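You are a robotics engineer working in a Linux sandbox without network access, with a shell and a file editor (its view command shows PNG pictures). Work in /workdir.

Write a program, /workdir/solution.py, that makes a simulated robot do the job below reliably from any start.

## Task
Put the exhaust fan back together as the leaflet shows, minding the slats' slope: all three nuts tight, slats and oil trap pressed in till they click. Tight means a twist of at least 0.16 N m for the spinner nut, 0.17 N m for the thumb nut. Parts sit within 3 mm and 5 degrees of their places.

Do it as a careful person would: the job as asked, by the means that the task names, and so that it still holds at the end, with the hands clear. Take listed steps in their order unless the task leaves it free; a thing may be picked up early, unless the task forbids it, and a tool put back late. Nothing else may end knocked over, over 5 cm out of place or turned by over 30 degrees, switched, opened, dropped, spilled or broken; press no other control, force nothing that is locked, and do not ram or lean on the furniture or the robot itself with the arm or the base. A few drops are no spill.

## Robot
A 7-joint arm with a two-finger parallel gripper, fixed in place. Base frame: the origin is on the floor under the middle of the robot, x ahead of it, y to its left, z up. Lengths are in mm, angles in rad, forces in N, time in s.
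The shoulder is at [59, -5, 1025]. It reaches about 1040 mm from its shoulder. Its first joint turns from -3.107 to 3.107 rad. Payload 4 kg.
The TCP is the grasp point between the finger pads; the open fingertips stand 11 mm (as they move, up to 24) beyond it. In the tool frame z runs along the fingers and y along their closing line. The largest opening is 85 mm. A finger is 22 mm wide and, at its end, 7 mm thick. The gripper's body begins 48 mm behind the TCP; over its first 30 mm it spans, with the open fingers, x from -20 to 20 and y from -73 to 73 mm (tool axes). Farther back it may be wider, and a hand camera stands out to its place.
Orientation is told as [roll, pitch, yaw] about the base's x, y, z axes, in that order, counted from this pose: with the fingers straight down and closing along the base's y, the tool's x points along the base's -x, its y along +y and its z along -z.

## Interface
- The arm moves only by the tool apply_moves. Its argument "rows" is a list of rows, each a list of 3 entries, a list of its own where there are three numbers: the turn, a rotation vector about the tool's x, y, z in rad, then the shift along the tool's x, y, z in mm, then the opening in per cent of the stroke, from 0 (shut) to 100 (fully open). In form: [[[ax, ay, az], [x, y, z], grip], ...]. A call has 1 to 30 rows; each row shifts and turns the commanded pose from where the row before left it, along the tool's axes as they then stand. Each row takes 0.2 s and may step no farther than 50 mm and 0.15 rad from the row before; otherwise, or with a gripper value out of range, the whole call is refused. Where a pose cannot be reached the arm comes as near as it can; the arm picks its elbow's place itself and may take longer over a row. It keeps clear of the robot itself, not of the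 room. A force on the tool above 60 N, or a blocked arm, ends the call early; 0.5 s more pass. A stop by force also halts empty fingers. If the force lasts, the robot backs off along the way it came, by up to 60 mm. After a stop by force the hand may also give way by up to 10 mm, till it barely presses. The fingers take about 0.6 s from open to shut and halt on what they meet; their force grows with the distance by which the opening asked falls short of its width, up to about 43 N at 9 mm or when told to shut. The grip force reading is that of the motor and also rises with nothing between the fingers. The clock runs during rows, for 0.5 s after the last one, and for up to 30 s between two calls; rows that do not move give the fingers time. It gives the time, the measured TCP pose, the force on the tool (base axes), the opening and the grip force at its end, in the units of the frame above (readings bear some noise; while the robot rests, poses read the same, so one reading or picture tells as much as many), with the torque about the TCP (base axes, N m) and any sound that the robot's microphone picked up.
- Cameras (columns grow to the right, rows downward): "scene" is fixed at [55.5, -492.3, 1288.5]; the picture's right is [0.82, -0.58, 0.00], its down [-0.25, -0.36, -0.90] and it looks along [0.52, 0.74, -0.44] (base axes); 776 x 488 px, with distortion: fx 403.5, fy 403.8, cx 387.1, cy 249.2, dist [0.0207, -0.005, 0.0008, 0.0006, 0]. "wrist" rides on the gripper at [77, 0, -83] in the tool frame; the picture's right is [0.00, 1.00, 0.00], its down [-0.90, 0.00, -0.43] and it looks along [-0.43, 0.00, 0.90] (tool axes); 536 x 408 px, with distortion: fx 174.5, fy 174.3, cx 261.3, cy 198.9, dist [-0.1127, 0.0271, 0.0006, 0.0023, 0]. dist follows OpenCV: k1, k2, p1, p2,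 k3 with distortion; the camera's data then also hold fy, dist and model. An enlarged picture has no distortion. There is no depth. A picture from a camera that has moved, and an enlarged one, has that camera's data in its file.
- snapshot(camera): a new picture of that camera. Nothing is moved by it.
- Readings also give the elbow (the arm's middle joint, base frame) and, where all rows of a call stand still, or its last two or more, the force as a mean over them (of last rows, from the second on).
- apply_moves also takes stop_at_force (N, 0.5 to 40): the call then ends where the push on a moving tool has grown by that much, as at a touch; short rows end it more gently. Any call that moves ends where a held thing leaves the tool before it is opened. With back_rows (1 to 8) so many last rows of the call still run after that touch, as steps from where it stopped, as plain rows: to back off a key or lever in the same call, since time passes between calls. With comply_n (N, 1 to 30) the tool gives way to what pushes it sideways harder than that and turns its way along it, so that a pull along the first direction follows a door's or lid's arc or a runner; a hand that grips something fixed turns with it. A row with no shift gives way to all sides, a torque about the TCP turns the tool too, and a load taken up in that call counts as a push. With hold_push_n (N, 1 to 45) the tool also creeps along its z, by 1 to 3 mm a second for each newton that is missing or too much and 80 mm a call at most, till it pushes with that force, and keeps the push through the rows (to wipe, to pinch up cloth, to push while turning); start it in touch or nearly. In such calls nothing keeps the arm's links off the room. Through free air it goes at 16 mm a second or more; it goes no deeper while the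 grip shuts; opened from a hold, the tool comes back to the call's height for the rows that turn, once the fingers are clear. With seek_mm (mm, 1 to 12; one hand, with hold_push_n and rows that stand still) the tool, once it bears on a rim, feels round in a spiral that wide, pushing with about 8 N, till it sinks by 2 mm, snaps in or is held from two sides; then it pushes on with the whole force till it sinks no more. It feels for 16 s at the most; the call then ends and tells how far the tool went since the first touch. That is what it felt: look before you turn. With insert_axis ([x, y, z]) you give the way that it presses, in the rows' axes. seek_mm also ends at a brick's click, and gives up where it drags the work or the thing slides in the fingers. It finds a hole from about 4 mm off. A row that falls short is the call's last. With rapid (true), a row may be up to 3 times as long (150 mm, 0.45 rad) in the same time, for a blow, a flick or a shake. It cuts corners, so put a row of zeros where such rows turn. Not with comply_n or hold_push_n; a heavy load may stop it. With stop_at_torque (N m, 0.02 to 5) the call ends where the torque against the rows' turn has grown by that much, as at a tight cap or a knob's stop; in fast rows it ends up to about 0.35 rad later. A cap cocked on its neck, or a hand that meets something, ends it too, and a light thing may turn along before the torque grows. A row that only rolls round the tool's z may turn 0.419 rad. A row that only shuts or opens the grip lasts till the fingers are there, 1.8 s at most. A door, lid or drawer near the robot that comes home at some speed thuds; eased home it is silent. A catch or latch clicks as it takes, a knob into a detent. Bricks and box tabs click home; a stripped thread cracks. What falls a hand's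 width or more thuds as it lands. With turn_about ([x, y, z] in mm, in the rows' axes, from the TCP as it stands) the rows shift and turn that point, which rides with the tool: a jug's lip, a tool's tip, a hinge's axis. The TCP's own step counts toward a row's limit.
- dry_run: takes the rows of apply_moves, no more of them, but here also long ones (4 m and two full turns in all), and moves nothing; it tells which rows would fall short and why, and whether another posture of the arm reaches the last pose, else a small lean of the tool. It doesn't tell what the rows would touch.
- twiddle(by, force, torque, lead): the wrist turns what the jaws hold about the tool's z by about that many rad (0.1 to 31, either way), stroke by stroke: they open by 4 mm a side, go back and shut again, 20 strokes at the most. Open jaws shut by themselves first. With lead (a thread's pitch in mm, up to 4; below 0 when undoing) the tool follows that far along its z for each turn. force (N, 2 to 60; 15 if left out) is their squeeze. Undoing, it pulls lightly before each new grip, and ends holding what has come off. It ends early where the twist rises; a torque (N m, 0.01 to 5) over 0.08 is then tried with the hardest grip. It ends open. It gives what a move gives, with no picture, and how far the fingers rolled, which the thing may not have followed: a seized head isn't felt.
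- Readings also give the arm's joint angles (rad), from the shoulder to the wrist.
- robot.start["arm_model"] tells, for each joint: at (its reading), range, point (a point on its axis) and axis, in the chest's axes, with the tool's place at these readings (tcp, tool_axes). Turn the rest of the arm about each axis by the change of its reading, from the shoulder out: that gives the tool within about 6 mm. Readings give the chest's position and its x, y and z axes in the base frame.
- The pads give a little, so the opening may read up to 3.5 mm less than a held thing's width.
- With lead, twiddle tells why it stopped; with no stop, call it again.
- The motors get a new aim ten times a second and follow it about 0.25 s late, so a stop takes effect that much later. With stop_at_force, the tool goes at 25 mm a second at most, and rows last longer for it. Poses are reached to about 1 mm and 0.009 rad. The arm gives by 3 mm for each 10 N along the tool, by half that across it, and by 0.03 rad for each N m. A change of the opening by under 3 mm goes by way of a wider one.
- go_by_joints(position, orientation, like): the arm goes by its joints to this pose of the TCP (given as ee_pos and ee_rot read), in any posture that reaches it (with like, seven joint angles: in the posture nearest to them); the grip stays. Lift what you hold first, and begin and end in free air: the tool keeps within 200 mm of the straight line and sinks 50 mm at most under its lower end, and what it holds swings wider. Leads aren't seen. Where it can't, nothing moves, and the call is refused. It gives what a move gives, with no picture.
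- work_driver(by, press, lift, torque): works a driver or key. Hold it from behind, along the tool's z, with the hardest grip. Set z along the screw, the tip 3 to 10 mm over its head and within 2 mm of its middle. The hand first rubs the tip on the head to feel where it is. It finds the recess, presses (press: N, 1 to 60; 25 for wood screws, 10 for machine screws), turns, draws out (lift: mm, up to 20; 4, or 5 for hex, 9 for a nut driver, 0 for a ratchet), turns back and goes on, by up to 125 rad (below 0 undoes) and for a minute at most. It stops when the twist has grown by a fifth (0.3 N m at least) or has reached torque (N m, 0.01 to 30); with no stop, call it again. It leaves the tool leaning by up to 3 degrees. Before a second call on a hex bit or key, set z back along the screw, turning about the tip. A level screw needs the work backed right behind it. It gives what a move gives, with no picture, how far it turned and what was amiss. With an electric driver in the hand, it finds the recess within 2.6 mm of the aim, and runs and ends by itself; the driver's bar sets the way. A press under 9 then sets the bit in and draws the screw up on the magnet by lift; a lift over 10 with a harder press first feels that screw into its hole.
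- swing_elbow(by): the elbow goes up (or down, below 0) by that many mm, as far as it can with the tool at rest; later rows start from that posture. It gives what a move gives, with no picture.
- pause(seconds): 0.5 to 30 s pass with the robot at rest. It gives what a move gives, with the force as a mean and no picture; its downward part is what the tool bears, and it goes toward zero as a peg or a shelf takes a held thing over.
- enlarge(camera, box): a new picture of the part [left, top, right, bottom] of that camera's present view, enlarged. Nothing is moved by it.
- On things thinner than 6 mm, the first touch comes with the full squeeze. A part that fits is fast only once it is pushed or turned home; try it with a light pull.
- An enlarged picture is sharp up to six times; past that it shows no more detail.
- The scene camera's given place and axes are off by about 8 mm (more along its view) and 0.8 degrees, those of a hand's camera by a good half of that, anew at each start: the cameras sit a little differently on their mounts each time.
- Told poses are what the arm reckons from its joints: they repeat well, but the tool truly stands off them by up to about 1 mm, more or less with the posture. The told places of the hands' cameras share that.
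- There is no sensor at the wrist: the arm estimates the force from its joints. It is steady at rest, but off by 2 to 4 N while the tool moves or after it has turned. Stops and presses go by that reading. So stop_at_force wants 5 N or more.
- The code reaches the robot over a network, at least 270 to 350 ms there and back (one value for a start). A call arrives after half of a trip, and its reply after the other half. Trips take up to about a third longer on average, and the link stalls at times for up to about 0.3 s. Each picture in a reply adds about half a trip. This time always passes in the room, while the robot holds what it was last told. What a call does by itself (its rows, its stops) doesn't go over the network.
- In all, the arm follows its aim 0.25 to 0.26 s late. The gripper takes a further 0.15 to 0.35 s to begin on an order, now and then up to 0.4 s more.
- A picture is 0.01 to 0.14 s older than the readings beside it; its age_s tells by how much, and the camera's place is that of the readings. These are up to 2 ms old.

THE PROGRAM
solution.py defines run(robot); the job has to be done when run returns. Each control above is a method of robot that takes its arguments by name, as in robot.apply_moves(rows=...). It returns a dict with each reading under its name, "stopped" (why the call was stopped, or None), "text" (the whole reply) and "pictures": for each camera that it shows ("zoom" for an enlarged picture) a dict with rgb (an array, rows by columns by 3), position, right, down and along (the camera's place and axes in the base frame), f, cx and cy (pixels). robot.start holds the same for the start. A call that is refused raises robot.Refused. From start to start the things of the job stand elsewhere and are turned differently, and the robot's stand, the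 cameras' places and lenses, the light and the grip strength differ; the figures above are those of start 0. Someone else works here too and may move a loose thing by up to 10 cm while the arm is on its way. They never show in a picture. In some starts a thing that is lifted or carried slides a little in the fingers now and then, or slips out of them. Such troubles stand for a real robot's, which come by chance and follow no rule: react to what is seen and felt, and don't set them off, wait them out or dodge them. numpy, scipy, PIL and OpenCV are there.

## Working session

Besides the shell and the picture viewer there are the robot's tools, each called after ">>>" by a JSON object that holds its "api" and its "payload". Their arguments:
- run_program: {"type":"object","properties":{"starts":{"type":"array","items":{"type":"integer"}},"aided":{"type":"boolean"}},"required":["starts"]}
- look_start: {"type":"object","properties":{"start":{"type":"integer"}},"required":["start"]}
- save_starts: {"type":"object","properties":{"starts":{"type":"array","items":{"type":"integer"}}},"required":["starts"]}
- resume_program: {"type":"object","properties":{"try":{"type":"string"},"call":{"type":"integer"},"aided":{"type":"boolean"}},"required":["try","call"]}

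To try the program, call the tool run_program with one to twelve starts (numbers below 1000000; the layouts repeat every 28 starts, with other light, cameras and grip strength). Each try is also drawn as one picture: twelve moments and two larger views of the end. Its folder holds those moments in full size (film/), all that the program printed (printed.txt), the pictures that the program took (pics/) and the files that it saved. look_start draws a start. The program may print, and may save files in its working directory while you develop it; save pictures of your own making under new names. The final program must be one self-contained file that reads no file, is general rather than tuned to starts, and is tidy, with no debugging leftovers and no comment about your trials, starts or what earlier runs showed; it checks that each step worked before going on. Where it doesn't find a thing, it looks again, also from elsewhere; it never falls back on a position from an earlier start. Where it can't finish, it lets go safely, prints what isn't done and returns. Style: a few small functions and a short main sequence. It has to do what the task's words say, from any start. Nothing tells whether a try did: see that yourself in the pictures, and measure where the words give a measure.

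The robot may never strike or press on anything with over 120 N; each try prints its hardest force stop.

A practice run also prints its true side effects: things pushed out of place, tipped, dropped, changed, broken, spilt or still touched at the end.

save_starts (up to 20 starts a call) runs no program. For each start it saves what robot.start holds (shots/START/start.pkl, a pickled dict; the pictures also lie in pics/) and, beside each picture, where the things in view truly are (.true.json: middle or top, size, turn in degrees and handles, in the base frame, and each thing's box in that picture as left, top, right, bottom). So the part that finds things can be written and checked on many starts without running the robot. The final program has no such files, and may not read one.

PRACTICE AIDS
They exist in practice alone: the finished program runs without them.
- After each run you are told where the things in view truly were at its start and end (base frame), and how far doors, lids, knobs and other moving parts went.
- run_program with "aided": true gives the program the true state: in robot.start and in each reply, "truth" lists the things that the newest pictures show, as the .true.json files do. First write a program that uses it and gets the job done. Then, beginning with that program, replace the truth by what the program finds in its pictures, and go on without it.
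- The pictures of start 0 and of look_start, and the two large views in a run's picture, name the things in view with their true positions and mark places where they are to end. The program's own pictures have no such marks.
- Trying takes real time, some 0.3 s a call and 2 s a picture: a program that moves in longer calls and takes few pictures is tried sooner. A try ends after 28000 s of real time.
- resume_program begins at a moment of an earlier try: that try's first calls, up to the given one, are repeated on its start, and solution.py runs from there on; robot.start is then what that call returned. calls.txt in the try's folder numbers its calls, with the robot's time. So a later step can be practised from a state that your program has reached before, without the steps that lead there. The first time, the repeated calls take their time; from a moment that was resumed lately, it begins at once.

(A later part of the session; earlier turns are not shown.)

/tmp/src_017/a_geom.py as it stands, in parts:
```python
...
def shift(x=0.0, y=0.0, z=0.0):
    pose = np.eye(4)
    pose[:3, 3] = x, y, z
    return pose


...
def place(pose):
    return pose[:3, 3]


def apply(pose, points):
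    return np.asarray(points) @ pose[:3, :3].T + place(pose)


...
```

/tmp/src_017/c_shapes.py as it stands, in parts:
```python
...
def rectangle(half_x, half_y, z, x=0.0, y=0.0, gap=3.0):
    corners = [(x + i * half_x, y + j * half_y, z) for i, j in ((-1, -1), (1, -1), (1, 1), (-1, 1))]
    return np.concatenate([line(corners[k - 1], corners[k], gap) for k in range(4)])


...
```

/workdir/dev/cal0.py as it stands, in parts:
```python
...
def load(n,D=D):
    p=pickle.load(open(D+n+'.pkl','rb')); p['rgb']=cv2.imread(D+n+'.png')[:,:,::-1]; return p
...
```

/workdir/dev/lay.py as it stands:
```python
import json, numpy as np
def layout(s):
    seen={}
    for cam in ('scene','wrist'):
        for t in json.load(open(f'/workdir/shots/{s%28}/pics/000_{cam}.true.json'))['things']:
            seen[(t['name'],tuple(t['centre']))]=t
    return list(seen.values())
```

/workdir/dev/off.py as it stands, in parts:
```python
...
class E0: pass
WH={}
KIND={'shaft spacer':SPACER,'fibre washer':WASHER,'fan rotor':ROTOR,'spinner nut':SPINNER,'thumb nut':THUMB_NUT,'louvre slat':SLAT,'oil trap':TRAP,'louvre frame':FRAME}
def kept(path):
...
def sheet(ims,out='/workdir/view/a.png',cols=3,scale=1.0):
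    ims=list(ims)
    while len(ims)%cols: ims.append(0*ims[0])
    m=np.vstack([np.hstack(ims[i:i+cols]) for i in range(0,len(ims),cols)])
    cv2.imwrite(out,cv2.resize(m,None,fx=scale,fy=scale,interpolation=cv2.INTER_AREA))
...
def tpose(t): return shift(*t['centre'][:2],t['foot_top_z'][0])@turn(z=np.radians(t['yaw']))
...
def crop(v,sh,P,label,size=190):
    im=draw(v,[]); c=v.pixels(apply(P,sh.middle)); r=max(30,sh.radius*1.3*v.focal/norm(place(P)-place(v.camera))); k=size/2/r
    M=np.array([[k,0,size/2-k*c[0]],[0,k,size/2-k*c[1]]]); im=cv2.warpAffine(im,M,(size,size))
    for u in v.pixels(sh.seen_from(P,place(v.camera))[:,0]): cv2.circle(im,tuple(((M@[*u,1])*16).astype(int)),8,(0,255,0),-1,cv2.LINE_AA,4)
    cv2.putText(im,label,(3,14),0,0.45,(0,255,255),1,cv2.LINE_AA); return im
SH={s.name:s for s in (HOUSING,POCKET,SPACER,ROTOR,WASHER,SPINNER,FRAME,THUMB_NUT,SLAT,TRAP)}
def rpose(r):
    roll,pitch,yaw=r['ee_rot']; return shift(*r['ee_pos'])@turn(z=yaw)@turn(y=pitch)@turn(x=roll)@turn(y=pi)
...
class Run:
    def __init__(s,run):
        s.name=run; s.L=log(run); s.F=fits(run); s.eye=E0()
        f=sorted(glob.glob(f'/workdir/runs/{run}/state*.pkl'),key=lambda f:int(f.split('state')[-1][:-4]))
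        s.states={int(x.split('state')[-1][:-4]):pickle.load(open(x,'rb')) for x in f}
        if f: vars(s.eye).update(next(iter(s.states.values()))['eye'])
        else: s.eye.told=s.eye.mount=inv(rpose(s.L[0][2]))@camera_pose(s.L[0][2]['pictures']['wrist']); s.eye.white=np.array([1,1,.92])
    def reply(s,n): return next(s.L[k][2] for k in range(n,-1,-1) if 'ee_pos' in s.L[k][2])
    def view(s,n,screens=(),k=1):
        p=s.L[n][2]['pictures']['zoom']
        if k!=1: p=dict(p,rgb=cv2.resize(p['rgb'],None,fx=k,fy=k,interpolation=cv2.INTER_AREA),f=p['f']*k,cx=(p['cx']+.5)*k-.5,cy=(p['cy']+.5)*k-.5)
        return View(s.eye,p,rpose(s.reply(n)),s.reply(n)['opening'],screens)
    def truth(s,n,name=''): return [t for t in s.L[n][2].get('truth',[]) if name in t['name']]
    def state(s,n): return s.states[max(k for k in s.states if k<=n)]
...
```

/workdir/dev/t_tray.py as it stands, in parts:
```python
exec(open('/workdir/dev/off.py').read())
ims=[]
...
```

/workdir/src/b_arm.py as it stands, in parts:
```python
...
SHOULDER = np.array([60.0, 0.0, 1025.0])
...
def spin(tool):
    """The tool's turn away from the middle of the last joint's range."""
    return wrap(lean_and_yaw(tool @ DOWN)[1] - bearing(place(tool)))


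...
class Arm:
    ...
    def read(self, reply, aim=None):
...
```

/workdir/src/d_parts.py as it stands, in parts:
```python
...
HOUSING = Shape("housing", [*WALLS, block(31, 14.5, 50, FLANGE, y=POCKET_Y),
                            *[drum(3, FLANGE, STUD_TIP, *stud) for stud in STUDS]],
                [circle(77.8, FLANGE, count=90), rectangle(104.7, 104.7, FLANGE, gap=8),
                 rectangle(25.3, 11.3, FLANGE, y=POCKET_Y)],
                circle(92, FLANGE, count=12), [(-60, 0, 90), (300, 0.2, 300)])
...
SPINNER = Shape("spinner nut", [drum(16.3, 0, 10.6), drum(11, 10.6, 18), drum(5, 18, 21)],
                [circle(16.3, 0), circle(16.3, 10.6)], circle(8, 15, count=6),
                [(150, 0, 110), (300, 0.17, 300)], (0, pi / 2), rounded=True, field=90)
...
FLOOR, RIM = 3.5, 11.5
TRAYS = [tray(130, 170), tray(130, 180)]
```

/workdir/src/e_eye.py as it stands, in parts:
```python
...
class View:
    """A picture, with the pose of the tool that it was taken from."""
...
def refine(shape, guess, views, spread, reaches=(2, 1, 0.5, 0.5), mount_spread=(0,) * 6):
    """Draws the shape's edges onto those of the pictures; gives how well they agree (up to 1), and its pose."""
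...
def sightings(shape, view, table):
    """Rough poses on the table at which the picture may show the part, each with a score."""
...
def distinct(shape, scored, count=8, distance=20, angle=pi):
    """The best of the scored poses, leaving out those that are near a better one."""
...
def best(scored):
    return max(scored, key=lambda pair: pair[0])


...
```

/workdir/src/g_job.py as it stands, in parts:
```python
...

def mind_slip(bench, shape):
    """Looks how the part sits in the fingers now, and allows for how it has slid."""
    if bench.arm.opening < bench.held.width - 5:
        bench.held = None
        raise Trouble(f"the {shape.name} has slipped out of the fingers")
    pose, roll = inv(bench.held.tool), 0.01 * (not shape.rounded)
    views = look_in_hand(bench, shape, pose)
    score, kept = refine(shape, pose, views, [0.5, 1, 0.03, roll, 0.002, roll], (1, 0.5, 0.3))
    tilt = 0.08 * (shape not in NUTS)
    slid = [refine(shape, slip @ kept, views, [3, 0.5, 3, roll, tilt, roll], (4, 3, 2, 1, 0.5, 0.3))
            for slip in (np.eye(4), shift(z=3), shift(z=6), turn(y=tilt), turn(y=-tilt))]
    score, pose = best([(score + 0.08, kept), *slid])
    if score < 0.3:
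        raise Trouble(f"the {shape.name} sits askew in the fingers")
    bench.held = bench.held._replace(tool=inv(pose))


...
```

View /workdir/view/a.png

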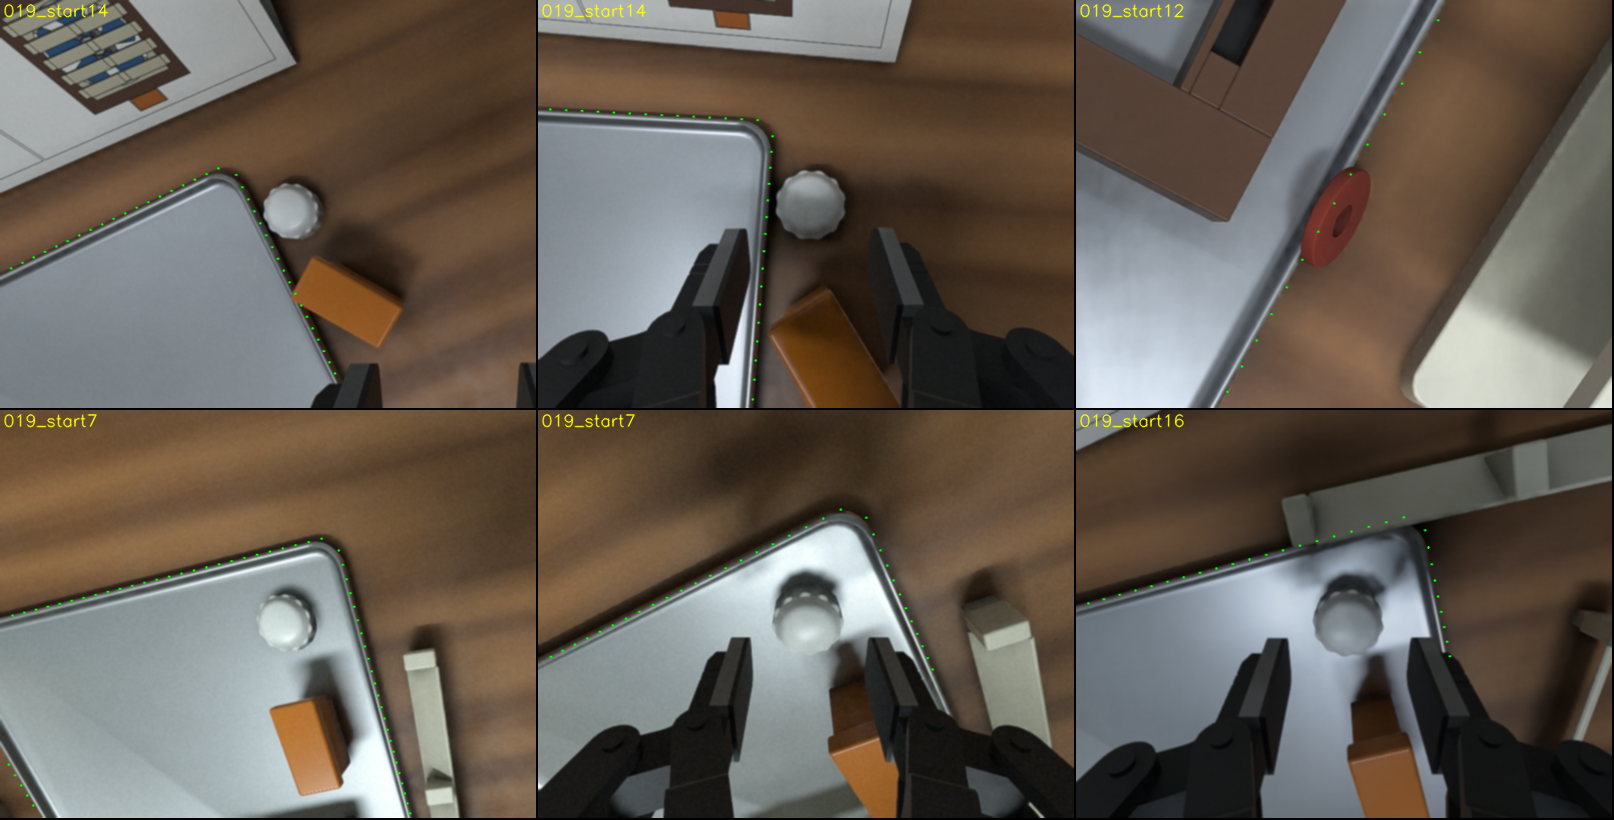

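```bash
cd /workdir && cat > /tmp/v1.py <<'E'
s=open('/workdir/dev/t_tray.py').read().replace("ims=[]\n","""ims=[]
for sh,(hx,hy) in zip(TRAYS,((130,170),(130,180))):
    sh.edges=np.random.default_rng(0).permutation(np.concatenate([rectangle(hx-0.5,hy-0.5,RIM,gap=8),rectangle(hx-6,hy-6,RIM,gap=8)]))
""",1); exec(s)
E
cat > /tmp/v2.py <<'E'
s=open('/workdir/dev/t_tray.py').read().replace("ims=[]\n","""ims=[]
_i=View.__init__
def ii(s,eye,p,*a):
    x=cv2.GaussianBlur(p['rgb'].astype(np.float32),(0,0),0.5)+3; _i(s,eye,dict(p,rgb=300*x/x.sum(axis=2,keepdims=True)),*a)
View.__init__=ii
""",1); exec(s)
E
python3 /tmp/v1.py 28 30 35 39 40 42 45 47 51 52 53 55 > /tmp/o1 & python3 /tmp/v2.py 28 30 35 39 40 42 45 47 51 52 53 55; wait; echo; cat /tmp/o1
```

```text
28 740.6 0.55 0.70/0.59 #1 [ 0.8 -0.5] 0.2 | 0.61 0.81/0.67 #0 [-1.2  0.8] -0.6 12s
30 741.0 0.53 0.70/0.65 #1 [3.3 0.2] -0.2 | 0.62 0.83/0.59 #0 [1.3 0.8] -0.5 13s
35 740.7 0.58 0.79/0.69 #1 [0.7 0.5] -0.1 | 0.66 0.81/0.60 #0 [-1.   0.2] 0.1 12s
39 740.7 0.61 0.82/0.71 #1 [-0.6  0.4] 0.1 | 0.58 0.84/0.66 #0 [-1.4  0.3] 0.2 14s
40 740.9 0.57 0.82/0.70 #1 [ 0.3 -0.3] -0.4 | 0.64 0.78/0.67 #0 [-1.2 -0.7] 0.0 12s
42 740.5 0.57 0.81/0.70 #1 [ 0.8 -0.1] -0.1 | 0.66 0.82/0.63 #0 [-1.   0.4] -0.2 12s
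45 740.7 0.61 0.83/0.68 #1 [0.7 1.4] -0.0 | 0.67 0.84/0.75 #0 [-0.4  1.5] -0.2 11s
47 739.9 0.55 0.80/0.69 #1 [1.9 1.4] -0.3 | 0.65 0.84/0.67 #0 [-0.7  0.8] 0.6 12s
51 741.0 0.55 0.72/0.67 #1 [0.1 0.5] 0.1 | 0.62 0.82/0.60 #0 [-1.3 -0. ] 0.1 12s
52 740.6 0.57 0.73/0.65 #1 [0.9 0.6] 0.4 | 0.72 0.83/0.63 #0 [-0.6  0.3] -0.1 11s
53 740.3 0.62 0.84/0.75 #1 [ 1.  -0.5] -0.1 | 0.70 0.83/0.57 #0 [1.9 0.1] -0.3 12s
55 740.7 0.62 0.81/0.75 #1 [0.2 0.4] -0.0 | 0.67 0.82/0.60 #0 [0.2 1.2] 0.2 12s

28 740.6 0.77 0.74/0.71 #1 [ 6.2 -2.3] -0.2 | 0.86 0.86/0.72 #0 [-1.5  1.1] -0.4 12s
30 741.0 0.80 0.81/0.76 #1 [7.4 0.9] -0.3 | 0.79 0.89/0.67 #0 [1.5 1. ] -0.5 13s
35 740.7 0.85 0.81/0.79 #1 [4.8 0.9] -0.1 | 0.86 0.84/0.70 #0 [-1.9  0.5] 0.2 12s
39 740.7 0.80 0.76/0.74 #0 [2.6 1. ] 0.2 | 0.72 0.78/0.69 #0 [-4.7  0.7] 0.6 12s
40 740.9 0.83 0.81/0.80 #1 [4.6 0.6] -0.5 | 0.86 0.81/0.68 #0 [-1.4 -0.6] 0.1 12s
42 740.5 0.83 0.82/0.80 #1 [5.1 0. ] -0.2 | 0.91 0.86/0.68 #0 [-0.6  0.5] -0.3 12s
45 740.7 0.84 0.81/0.77 #1 [3.8 4.5] -0.2 | 0.86 0.82/0.82 #0 [2.6 4.5] -0.2 11s
47 739.9 0.80 0.76/0.73 #1 [6.5 1.6] -0.4 | 0.88 0.86/0.74 #0 [-0.5  1.1] 0.7 12s
51 741.0 0.86 0.81/0.80 #0 [4.  1.4] 0.2 | 0.86 0.88/0.71 #0 [-2.  0.] 0.1 12s
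52 740.6 0.79 0.76/0.74 #1 [5.5 0.6] 0.4 | 0.89 0.83/0.70 #0 [-0.8  0.4] 0.0 11s
53 740.3 0.83 0.81/0.78 #1 [ 6.  -0.5] -0.0 | 0.87 0.81/0.63 #0 [1.6 0.1] -0.3 10s
55 740.7 0.82 0.81/0.81 #0 [1.3 2. ] -0.0 | 0.85 0.81/0.77 #0 [2.8 3.6] 0.1 11s
```

```bash
cd /workdir && cat > dev/spin_data.py <<'E'
"collects the spinner's pick pictures of all runs"
exec(open('/workdir/dev/off.py').read())
out=[]
for run in sys.argv[1:]:
    R=Run(run)
    for i,f in enumerate(R.F):
        if f[1][-1]=='pick' and len(f[5])==3 and f[2]=='spinner nut':
            ns=[k for k,_ in f[5]]; hand=[]
            for g in R.F[i+1:i+3]:
                if g[2]=='spinner nut' and np.allclose(g[5][0][1],np.eye(4)): hand.append(g[5][0][0])
            if len(hand)<2: continue
            out.append(dict(run=run,eye=vars(R.eye),table=R.state(ns[0])['fan'][2,3],guess=f[3],shots=[(n,R.L[n][2]['pictures']['zoom'],rpose(R.reply(n)),R.reply(n)['opening'],R.truth(n,'spinner')) for n in ns+hand]))
pickle.dump(out,open('/workdir/dev/spin.pkl','wb')); print(len(out))
E
python3 dev/spin_data.py $(cd runs; ls -d 018_* 019_*)
cat > /tmp/a.py <<'E'
exec(open('/workdir/dev/off.py').read())
ims=[]
for d in pickle.load(open('/workdir/dev/spin.pkl','rb')):
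    e=E0(); vars(e).update(d['eye']); t=d['shots'][0][4][0]
    print(d['run'][2:],(place(d['guess'])-place(tpose(t))).round(1),t['foot_top_z'],end='; ')
    if t['centre'][2]>752 and len(ims)<30:
        for n,p,T,op,tr in d['shots']:
            P=tpose((tr or [t])[0]); ims.append(crop(View(e,p,T,op),SPINNER,P,f"{d['run'][4:]} {n}",230))
sheet(ims,cols=5)
E
python3 /tmp/a.py
```

```text
22
8_start0 [-0.4  1.1  0.8] [740.0, 761.0]; 8_start1 [-1.3 -0.2  2.1] [740.0, 761.0]; 8_start10 [0.3 0.4 1. ] [740.0, 761.0]; 8_start13 [-0.2 -0.4  1.3] [740.0, 761.0]; 8_start15 [0.1 0.4 0.7] [740.0, 761.0]; 8_start2 [ 0.1 -0.1  1.1] [740.0, 761.0]; 8_start3 [0.3 1.1 1.6] [740.0, 761.0]; 8_start4 [0.5 0.4 1. ] [740.0, 761.0]; 8_start8 [-0.5 -0.3  0.6] [740.0, 761.0]; 8_start9 [-0.5 -0.3  0.7] [740.0, 761.0]; 9_start10 [-0.2  0.4  0.8] [740.0, 761.0]; 9_start14 [-0.4  1.1  1.1] [740.0, 761.0]; 9_start14 [-0.3  0.4  1.7] [740.0, 761.0]; 9_start16 [ 3.1  0.3 -2.7] [744.0, 765.0]; 9_start17 [-0.2  0.2  0.1] [744.0, 765.0]; 9_start19 [-0.3  0.4  1.4] [740.0, 761.0]; 9_start20 [-0.1 -0.2  0.9] [744.0, 765.0]; 9_start21 [ 0.4 -0.4  1.1] [740.0, 761.0]; 9_start22 [-0.2  1.1  0.6] [740.0, 761.0]; 9_start5 [-0.7  0.5  1.9] [744.0, 765.0]; 9_start6 [0.3 0.4 0.1] [744.0, 765.0]; 9_start7 [ 2.5 -1.2 -3.5] [744.0, 765.0]; 
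```

View /workdir/view/a.png

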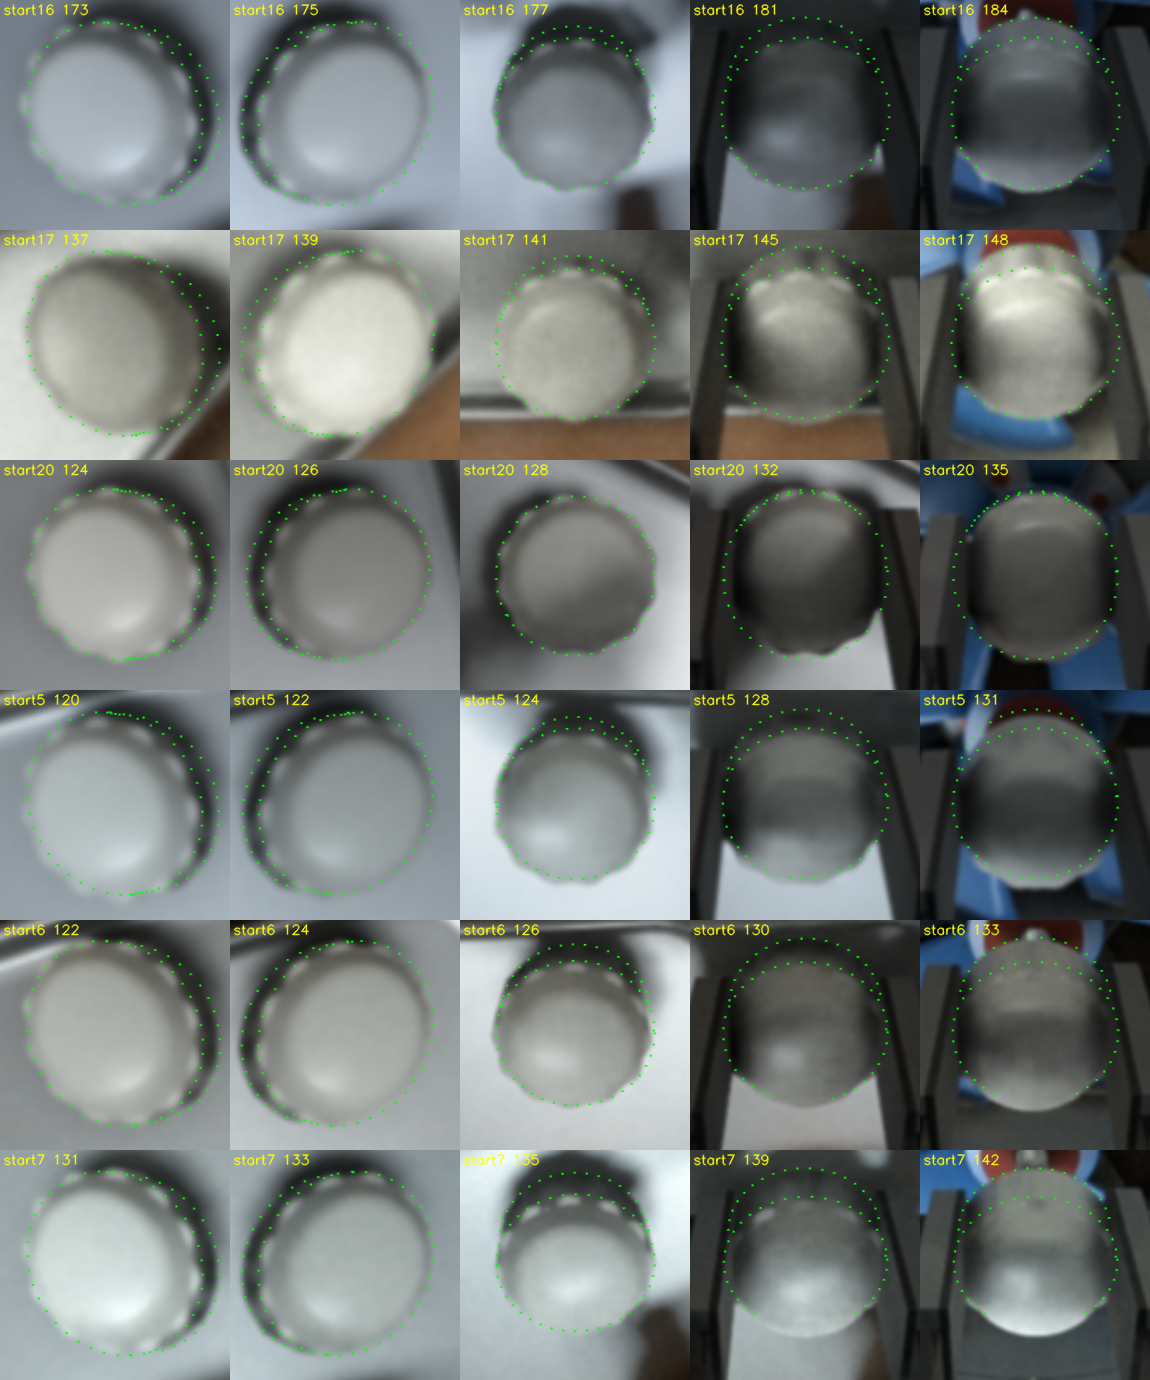

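```bash
cd /workdir && cat > /tmp/a.py <<'E'
exec(open('/workdir/dev/off.py').read())
for d in pickle.load(open('/workdir/dev/spin.pkl','rb')):
    e=E0(); vars(e).update(d['eye']); t=d['shots'][0][4][0]; TP=place(tpose(t))
    V=[View(e,p,T,op) for n,p,T,op,tr in d['shots']]
    g=d['guess'].copy(); s0=refine(SPINNER,g,V[:2],[.1,.1,.1,0,0,0],(0.5,))[0]; g[2,3]=d['table']+3.8*(TP[2]>742)
    s,P=refine(SPINNER,g,V[:2],[4,4,.02,0,0,0],(4,3,2,1,.5))
    s2,P2=best([refine(SPINNER,shift(x,y)@g,V[:2],[4,4,.02,0,0,0],(2,1,1,.5)) for x in(-2,0,2) for y in(-2,0,2)])
    s3,P3=refine(SPINNER,P2,V[:3],[1,1,.02,0,0,0])
    o=''
    for k in (3,4):
        n,p,T,op,tr=d['shots'][k]; V[k].tool=np.eye(4)
        if k==3: s4,H=refine(SPINNER,inv(T)@P3,[V[k]],[.5,1,.05,0,0.003,0],(2,1,.5,.3))
        else: s4,H=refine(SPINNER,H,[V[k]],[.5,1,.03,0,0.002,0],(1,.5,.3))
        o+=f' | {s4:.2f} {(place(H)-apply(inv(T),np.array(tr[0]["centre"])-[0,0,10.4])).round(1)[:2] if tr else ""}'
    print(d['run'][9:].rjust(2),int(TP[2]),f'{s0:.2f} | {s:.2f}',(place(P)-TP)[:2].round(1),f'| {s2:.2f}',(place(P2)-TP)[:2].round(1),f'| {s3:.2f}',(place(P3)-TP)[:2].round(1),o)
E
python3 /tmp/a.py
```

```text
 0 740 0.80 | 0.80 [-0.4  1.1] | 0.80 [-0.4  1.1] | 0.79 [-0.4  1. ]  | 0.70 [-0.9 -1. ] | 0.65 [-1.9 -0.5]
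 1 740 0.83 | 0.83 [-1.3 -0.2] | 0.84 [-1.3 -0.2] | 0.82 [-1.4 -0.3]  | 0.78 [0.2 1.7] | 0.02 [-1.1  2.3]
10 740 0.86 | 0.86 [0.4 0.4] | 0.86 [0.4 0.4] | 0.85 [0.3 0.5]  | 0.79 [-0.1 -0.6] | 0.59 [-0.4  0.8]
13 740 0.85 | 0.86 [-0.1 -0.4] | 0.86 [-0.1 -0.4] | 0.85 [-0.2 -0.4]  | 0.75 [-0.1 -0.2] | 0.69 [-0.4  0.3]
15 740 0.84 | 0.84 [0.1 0.3] | 0.83 [0.1 0.3] | 0.84 [0.  0.5]  | 0.71 [-0.1 -0.4] | 0.51 [-0.8 -0.1]
 2 740 0.80 | 0.80 [ 0.1 -0.1] | 0.80 [ 0.1 -0.1] | 0.77 [-0.1  0.2]  | 0.69 [-0.5  0.8] | 0.54 [-0.4  0.7]
 3 740 0.86 | 0.85 [0.4 1.1] | 0.85 [0.4 1.1] | 0.87 [0.4 1.2]  | 0.77 [ 0.2 -0.9] | 0.74 [ 0.7 -0.3]
 4 740 0.80 | 0.80 [0.5 0.4] | 0.80 [0.5 0.4] | 0.79 [0.3 0.1]  | 0.70 [0.2 0.1] | 0.43 [-0.2 -0.2]
 8 740 0.81 | 0.81 [-0.5 -0.3] | 0.81 [-0.5 -0.3] | 0.81 [-0.8 -0.2]  | 0.74 [-0.5  0.8] | 0.49 [-0.7  0.5]
 9 740 0.83 | 0.82 [-0.5 -0.3] | 0.83 [-0.5 -0.3] | 0.83 [-0.6 -0. ]  | 0.79 [-0.8  0.4] | 0.70 [-1.1  0.1]
10 740 0.86 | 0.86 [-0.2  0.4] | 0.87 [-0.2  0.4] | 0.85 [-0.3  0.5]  | 0.79 [-0.7  0.1] | 0.63 [-0.5  0.6]
14 740 0.86 | 0.86 [-0.4  1.1] | 0.86 [-0.4  1.1] | 0.84 [-0.3  1.1]  | 0.64 [ 0.2 -0.7] | 0.23 [-0.   0.5]
14 740 0.85 | 0.85 [-0.2  0.3] | 0.85 [-0.2  0.3] | 0.86 [-0.3  0.3]  | 0.73 [ 0.1 -0.1] | 0.84 [ 0.4 -0.2]
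16 744 0.59 | 0.79 [0.4 0.8] | 0.79 [0.4 0.8] | 0.76 [0.2 0.6]  | 0.58 [-0.4 -0.2] | 0.64 [-0.9 -0.7]
17 744 0.74 | 0.73 [-0.2  0.2] | 0.74 [-0.2  0.2] | 0.69 [-0.2  0.2]  | 0.59 [-0.  -0.4] | 0.71 [ 0.2 -0.6]
19 740 0.87 | 0.86 [-0.2  0.4] | 0.87 [-0.2  0.4] | 0.86 [-0.1  0.5]  | 0.79 [ 0.1 -0.2] | 0.79 [ 0.5 -1. ]
20 744 0.82 | 0.82 [-0.1 -0.2] | 0.82 [-0.1 -0.2] | 0.80 [-0.1 -0.2]  | 0.68 [0.9 0.2] | 0.83 [0.  0.8]
21 740 0.80 | 0.80 [ 0.4 -0.4] | 0.80 [ 0.4 -0.4] | 0.81 [ 0.3 -0.5]  | 0.70 [0.4 0.6] | 0.57 [ 0.1 -0.2]
22 740 0.84 | 0.84 [-0.2  1.1] | 0.84 [-0.2  1.1] | 0.83 [-0.2  0.9]  | 0.78 [-0.9 -0.6] | 0.69 [-1.3 -0.7]
 5 744 0.77 | 0.77 [-0.8  0.6] | 0.77 [-0.8  0.6] | 0.77 [-0.8  0.5]  | 0.62 [-0.4 -0.8] | 0.60 [-1.   0.6]
 6 744 0.80 | 0.79 [0.3 0.4] | 0.80 [0.2 0.4] | 0.78 [0.1 0.5]  | 0.65 [-0.2 -0.3] | 0.11 [-0.2 -0.8]
 7 744 0.62 | 0.78 [0.2 0.2] | 0.78 [0.2 0.2] | 0.75 [-0.   0.1]  | 0.53 [-0.8  0.3] | 0.59 [-0.7  0.1]
```

```bash
cd /workdir && cat > dev/slides.py <<'E'
"true and estimated slides of held parts"
exec(open('/workdir/dev/off.py').read())
for run in sys.argv[1:]:
    R=Run(run); G={}
    for f in R.F:
        if np.allclose(f[5][0][1],np.eye(4)): G.setdefault(f[5][0][0],[]).append(f)
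    last=None
    for n,fs in G.items():
        f=max(fs,key=lambda f:f[4][0]+0.08*(f is fs[0])); T=rpose(R.reply(n)); sh=SH[f[2]]; est=apply(f[4][1],sh.middle)
        ts=[t for t in sorted(R.truth(n,f[2]),key=lambda t:norm(t['centre']-apply(T,est))) if 'tray' not in t['name']]
        tr=apply(inv(T),ts[0]['centre']) if ts else None
        if f[1][-1]=='mind_slip' and tr is not None and last[0] is not None and (norm(tr-last[0])>2 or norm(est-last[1])>1.2 or ts[0]['tilt']>2):
            print(run[1:3],run[9:],n,f[2],'lean %.0f'%np.degrees(np.arccos(-T[2,2])),'true',(tr-last[0]).round(1),'tilt',ts[0]['tilt'],'est',(est-last[1]).round(1),'%.0f'%np.degrees(np.arccos(min(1,(T@f[4][1])[2,2]))),'%.2f>%.2f'%(fs[0][4][0],f[4][0]))
        last=tr,est
E
python3 dev/slides.py $(cd runs; ls -d 018_* 019_*); grep -l "thud" runs/01[89]_*/trace.txt
```

```text
18 1 134 spinner nut lean 28 true [ 1.4 -0.1  5.6] tilt 5 est [ 0.4 -0.5  6. ] 1 0.01>0.80
18 10 498 slat lean 9 true [ 0.  -0.6  4.3] tilt 0 est [-0.9  0.   3.8] 1 0.41>0.70
18 13 49 spacer lean 11 true [ 0.5 -0.3 -0.2] tilt 2 est [-1.2  0.1  1.6] 1 0.71>0.86
18 13 671 oil trap lean 0 true [-0.2 -0.2  4.9] tilt 0 est [0.2 0.1 5.1] 0 0.34>0.71
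18 15 126 rotor lean 0 true [ 0.   0.  -0.3] tilt 0 est [-1.3  0.   1.7] 1 0.83>0.93
18 2 49 spacer lean 29 true [-0.6  0.  -0.6] tilt 2 est [ 1.4  0.1 -1.2] 2 0.73>0.87
18 2 499 slat lean 1 true [0.6 0.2 4.7] tilt 1 est [0.1 0.  4.1] 1 0.71>0.85
18 3 452 thumb nut lean 5 true [-0.2  0.1  0.1] tilt 0 est [-1.6 -0.7  5.6] 0 0.21>0.79
18 3 667 slat lean 1 true [-1.9 -0.7 -0.1] tilt 1 est [ 0.2 -0.1  0. ] 0 0.83>0.83
18 4 48 spacer lean 23 true [0.7 0.5 0.9] tilt 0 est [ 1.2  0.2 -2. ] 1 0.72>0.85
19 10 443 slat lean 9 true [-1.2  0.5  4.9] tilt 2 est [-0.7 -0.1  4.8] 1 0.37>0.70
19 14 177 spinner nut lean 29 true [ 0.4 -1.1  2.7] tilt 12 est [ 1.3 -0.   2.5] 1 0.23>0.81
19 14 186 spinner nut lean 29 true [-0.5 -0.1 -0. ] tilt 7 est [-0.9 -0.2 -0. ] 0 0.80>0.80
19 14 196 spinner nut lean 29 true [-0.4 -0.1  0.6] tilt 8 est [0.2 0.  0. ] 0 0.82>0.82
19 16 184 spinner nut lean 12 true [0.1 0.5 0.7] tilt 0 est [-2.3 -0.2  3.6] 0 0.27>0.36
19 17 342 thumb nut lean 0 true [0.2 0.1 0.2] tilt 0 est [-1.9  0.2  2.4] 0 0.67>0.77
19 19 674 oil trap lean 6 true [-1.  -0.7  2.6] tilt 0 est [ 0.8 -0.3  0. ] 0 0.51>0.51
19 20 709 oil trap lean 29 true [ 0.4  0.3 -0.7] tilt 0 est [-0.5  0.7 -1.1] 4 0.57>0.69
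19 5 413 slat lean 0 true [-1.3  1.6  0.5] tilt 1 est [ 0.  -0.3  0. ] 0 0.83>0.83
19 5 443 slat lean 1 true [-0.3  2.  -0.2] tilt 1 est [ 0.2  0.  -0. ] 0 0.85>0.85
19 6 104 washer lean 40 true [1.2 1.2 3. ] tilt 9 est [0.8 0.  2.2] 7 0.20>0.84
19 6 133 spinner nut lean 6 true [-0.1  0.3 -4.2] tilt 1 est [-0.3  0.   4.3] 0 0.11>0.30
runs/019_start16/trace.txt
```

```bash
cd /workdir && cat > /tmp/a.py <<'E'
exec(open('/workdir/dev/off.py').read())
o=[]
for s in range(28):
    L=layout(s); t=[t for t in L if 'leaflet' in t['name']][0]
    o.append(f"{s}:{t['centre'][0]:.0f},{t['centre'][1]:.0f},{t['yaw']:.0f}")
print(' '.join(o)); print(t)
for s in '28 30 35 39 40 42 45 47 51 52 53 55'.split():
    R=Run('021_start'+s); R.eye.mount=R.eye.told; R.eye.white=np.array([1,1,.92]); ns=[n for n,l in enumerate(R.L) if l[0]=='enlarge']
    print(s,[(round(a,2),place(p)[:2].round().tolist()) for a,p in distinct(HOUSING,sightings(HOUSING,R.view(ns[0]),740),2,60)],end=' ')
E
python3 /tmp/a.py
```

```text
Traceback (most recent call last):
  File "/tmp/a.py", line 4, in <module>
    L=layout(s); t=[t for t in L if 'leaflet' in t['name']][0]
                   ~~~~~~~~~~~~~~~~~~~~~~~~~~~~~~~~~~~~~~~~^^^
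IndexError: list index out of range
```

```bash
cd /workdir && sed -i "s/t=\[t for t in L if 'leaflet' in t\['name'\]\]\[0\]/tt=[t for t in L if 'leaflet' in t['name']]\n    if not tt: continue\n    t=tt[0]/" /tmp/a.py && python3 /tmp/a.py
```

```text
10:909,-63,-107
{'name': 'fan leaflet', 'centre': [909.0, -63.0, 873.0], 'size': [420.0, 193.0, 265.0], 'yaw': -107.0, 'tilt': 0, 'foot_top_z': [740.0, 1005.0], 'box': [213, 245, 395, 399]}
28 [(np.float64(0.91), [681.0, 165.0])] 30 [(np.float64(0.91), [631.0, 262.0]), (np.float64(0.44), [545.0, 12.0])] 35 [(np.float64(0.94), [637.0, 205.0]), (np.float64(0.35), [572.0, -38.0])] 39 [(np.float64(0.92), [571.0, 171.0]), (np.float64(0.27), [629.0, -78.0])] 40 [(np.float64(0.86), [667.0, 112.0])] 42 [(np.float64(0.95), [734.0, 80.0])] 45 [(np.float64(0.37), [529.0, 368.0]), (np.float64(0.36), [698.0, 182.0])] 47 [(np.float64(0.92), [722.0, 185.0])] 51 [(np.float64(0.91), [568.0, 148.0])] 52 [(np.float64(0.92), [589.0, 130.0])] 53 [(np.float64(0.82), [709.0, 98.0]), (np.float64(0.34), [575.0, -111.0])] 55 [(np.float64(0.39), [677.0, 91.0]), (np.float64(0.39), [583.0, 357.0])] 
```

```bash
cd /workdir && cat > /tmp/a.py <<'E'
exec(open('/workdir/dev/off.py').read())
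for d in sorted(glob.glob('/workdir/runs/01[89]_*')):
    s=int(d.split('start')[-1]); fs=sorted(glob.glob(d+'/state*.pkl'),key=lambda f:int(f.split('state')[-1][:-4])); st=pickle.load(open(fs[1],'rb')); o=[]
    for name,v in st['loose'].items():
        for sc,P in v:
            c=apply(P,SH[name].middle)
            if min([norm(c[:2]-t['centre'][:2]) for t in layout(s) if t['name'] in KIND])>40 and norm((c-SHOULDER)[:2])>780: o.append(f'{name[:4]} {sc:.2f} {c[0]:.0f},{c[1]:.0f}')
    if o: print(s,'; '.join(o))
E
python3 /tmp/a.py
```

```text
0 spac 0.33 988,-261; spac 0.33 923,-88; thum 0.57 1034,-191; thum 0.43 1030,-216; slat 0.32 901,-105
1 spac 0.31 951,-258; spac 0.34 977,-260; slat 0.39 999,-409
10 spac 0.37 874,-21; wash 0.69 953,-386; wash 0.56 924,-271; thum 0.52 897,-149; slat 0.40 910,-178
13 spac 0.38 899,-254; spac 0.38 903,-190; spin 0.55 764,-369; thum 0.41 1032,-329; slat 0.35 902,-384
15 spac 0.39 995,-69; roto 0.34 787,746; thum 0.58 1093,-204; thum 0.49 1100,-50
2 spac 0.35 1067,-125; spin 0.55 966,143; thum 0.59 1073,-36
3 spac 0.28 922,-150; spac 0.29 963,-322
4 spac 0.35 994,-189; spac 0.37 943,-20; thum 0.50 1041,-103; slat 0.38 941,-183; slat 0.37 1040,-199
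8 spac 0.38 1016,-260; spac 0.41 941,-86; thum 0.58 1055,-176; slat 0.35 1064,-270; slat 0.34 955,-247
9 spac 0.35 961,-197; wash 0.59 1065,-217; thum 0.62 989,-113; thum 0.36 988,-140; slat 0.35 860,-44; slat 0.33 984,-138
10 spac 0.37 1073,23; wash 0.69 954,-388; wash 0.58 924,-272; thum 0.52 897,-149; thum 0.40 933,-36; slat 0.40 909,-179
12 spac 0.39 1015,-354; thum 0.58 1052,-274
14 spac 0.38 992,-165; spac 0.44 1083,-348; thum 0.61 1128,-266; slat 0.37 992,-323; slat 0.36 997,-73
16 spac 0.33 946,-64; spac 0.36 1068,-276; thum 0.58 1090,-195
17 spac 0.37 877,404
19 spac 0.32 1007,-281; spac 0.41 1105,-300; thum 0.61 1132,-222; thum 0.43 1058,-40; slat 0.33 1146,-163; slat 0.31 1111,-80
20 spac 0.32 966,-101; spac 0.38 1066,-271; thum 0.56 1101,-183; thum 0.39 851,278; slat 0.35 1010,-264; slat 0.34 982,-260
21 spac 0.37 970,-38; spac 0.40 983,-7; spin 0.51 816,-224; slat 0.36 973,-200; slat 0.33 1003,-211
22 spin 0.50 1009,-115; thum 0.55 1008,-257; slat 0.32 899,-306; slat 0.31 862,-77
5 spac 0.31 948,-124; spac 0.38 1042,-305; thum 0.58 1076,-228; thum 0.42 1007,-46; slat 0.32 984,-107; slat 0.31 1086,-167
6 spac 0.32 883,-96; spac 0.34 886,-34; thum 0.59 994,-157; thum 0.39 992,-182; slat 0.36 855,-100; slat 0.34 895,-225
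7 spac 0.35 948,1; wash 0.75 1064,-205; thum 0.53 1010,-98; thum 0.39 1004,-122; slat 0.40 913,-153; slat 0.38 899,-22
```

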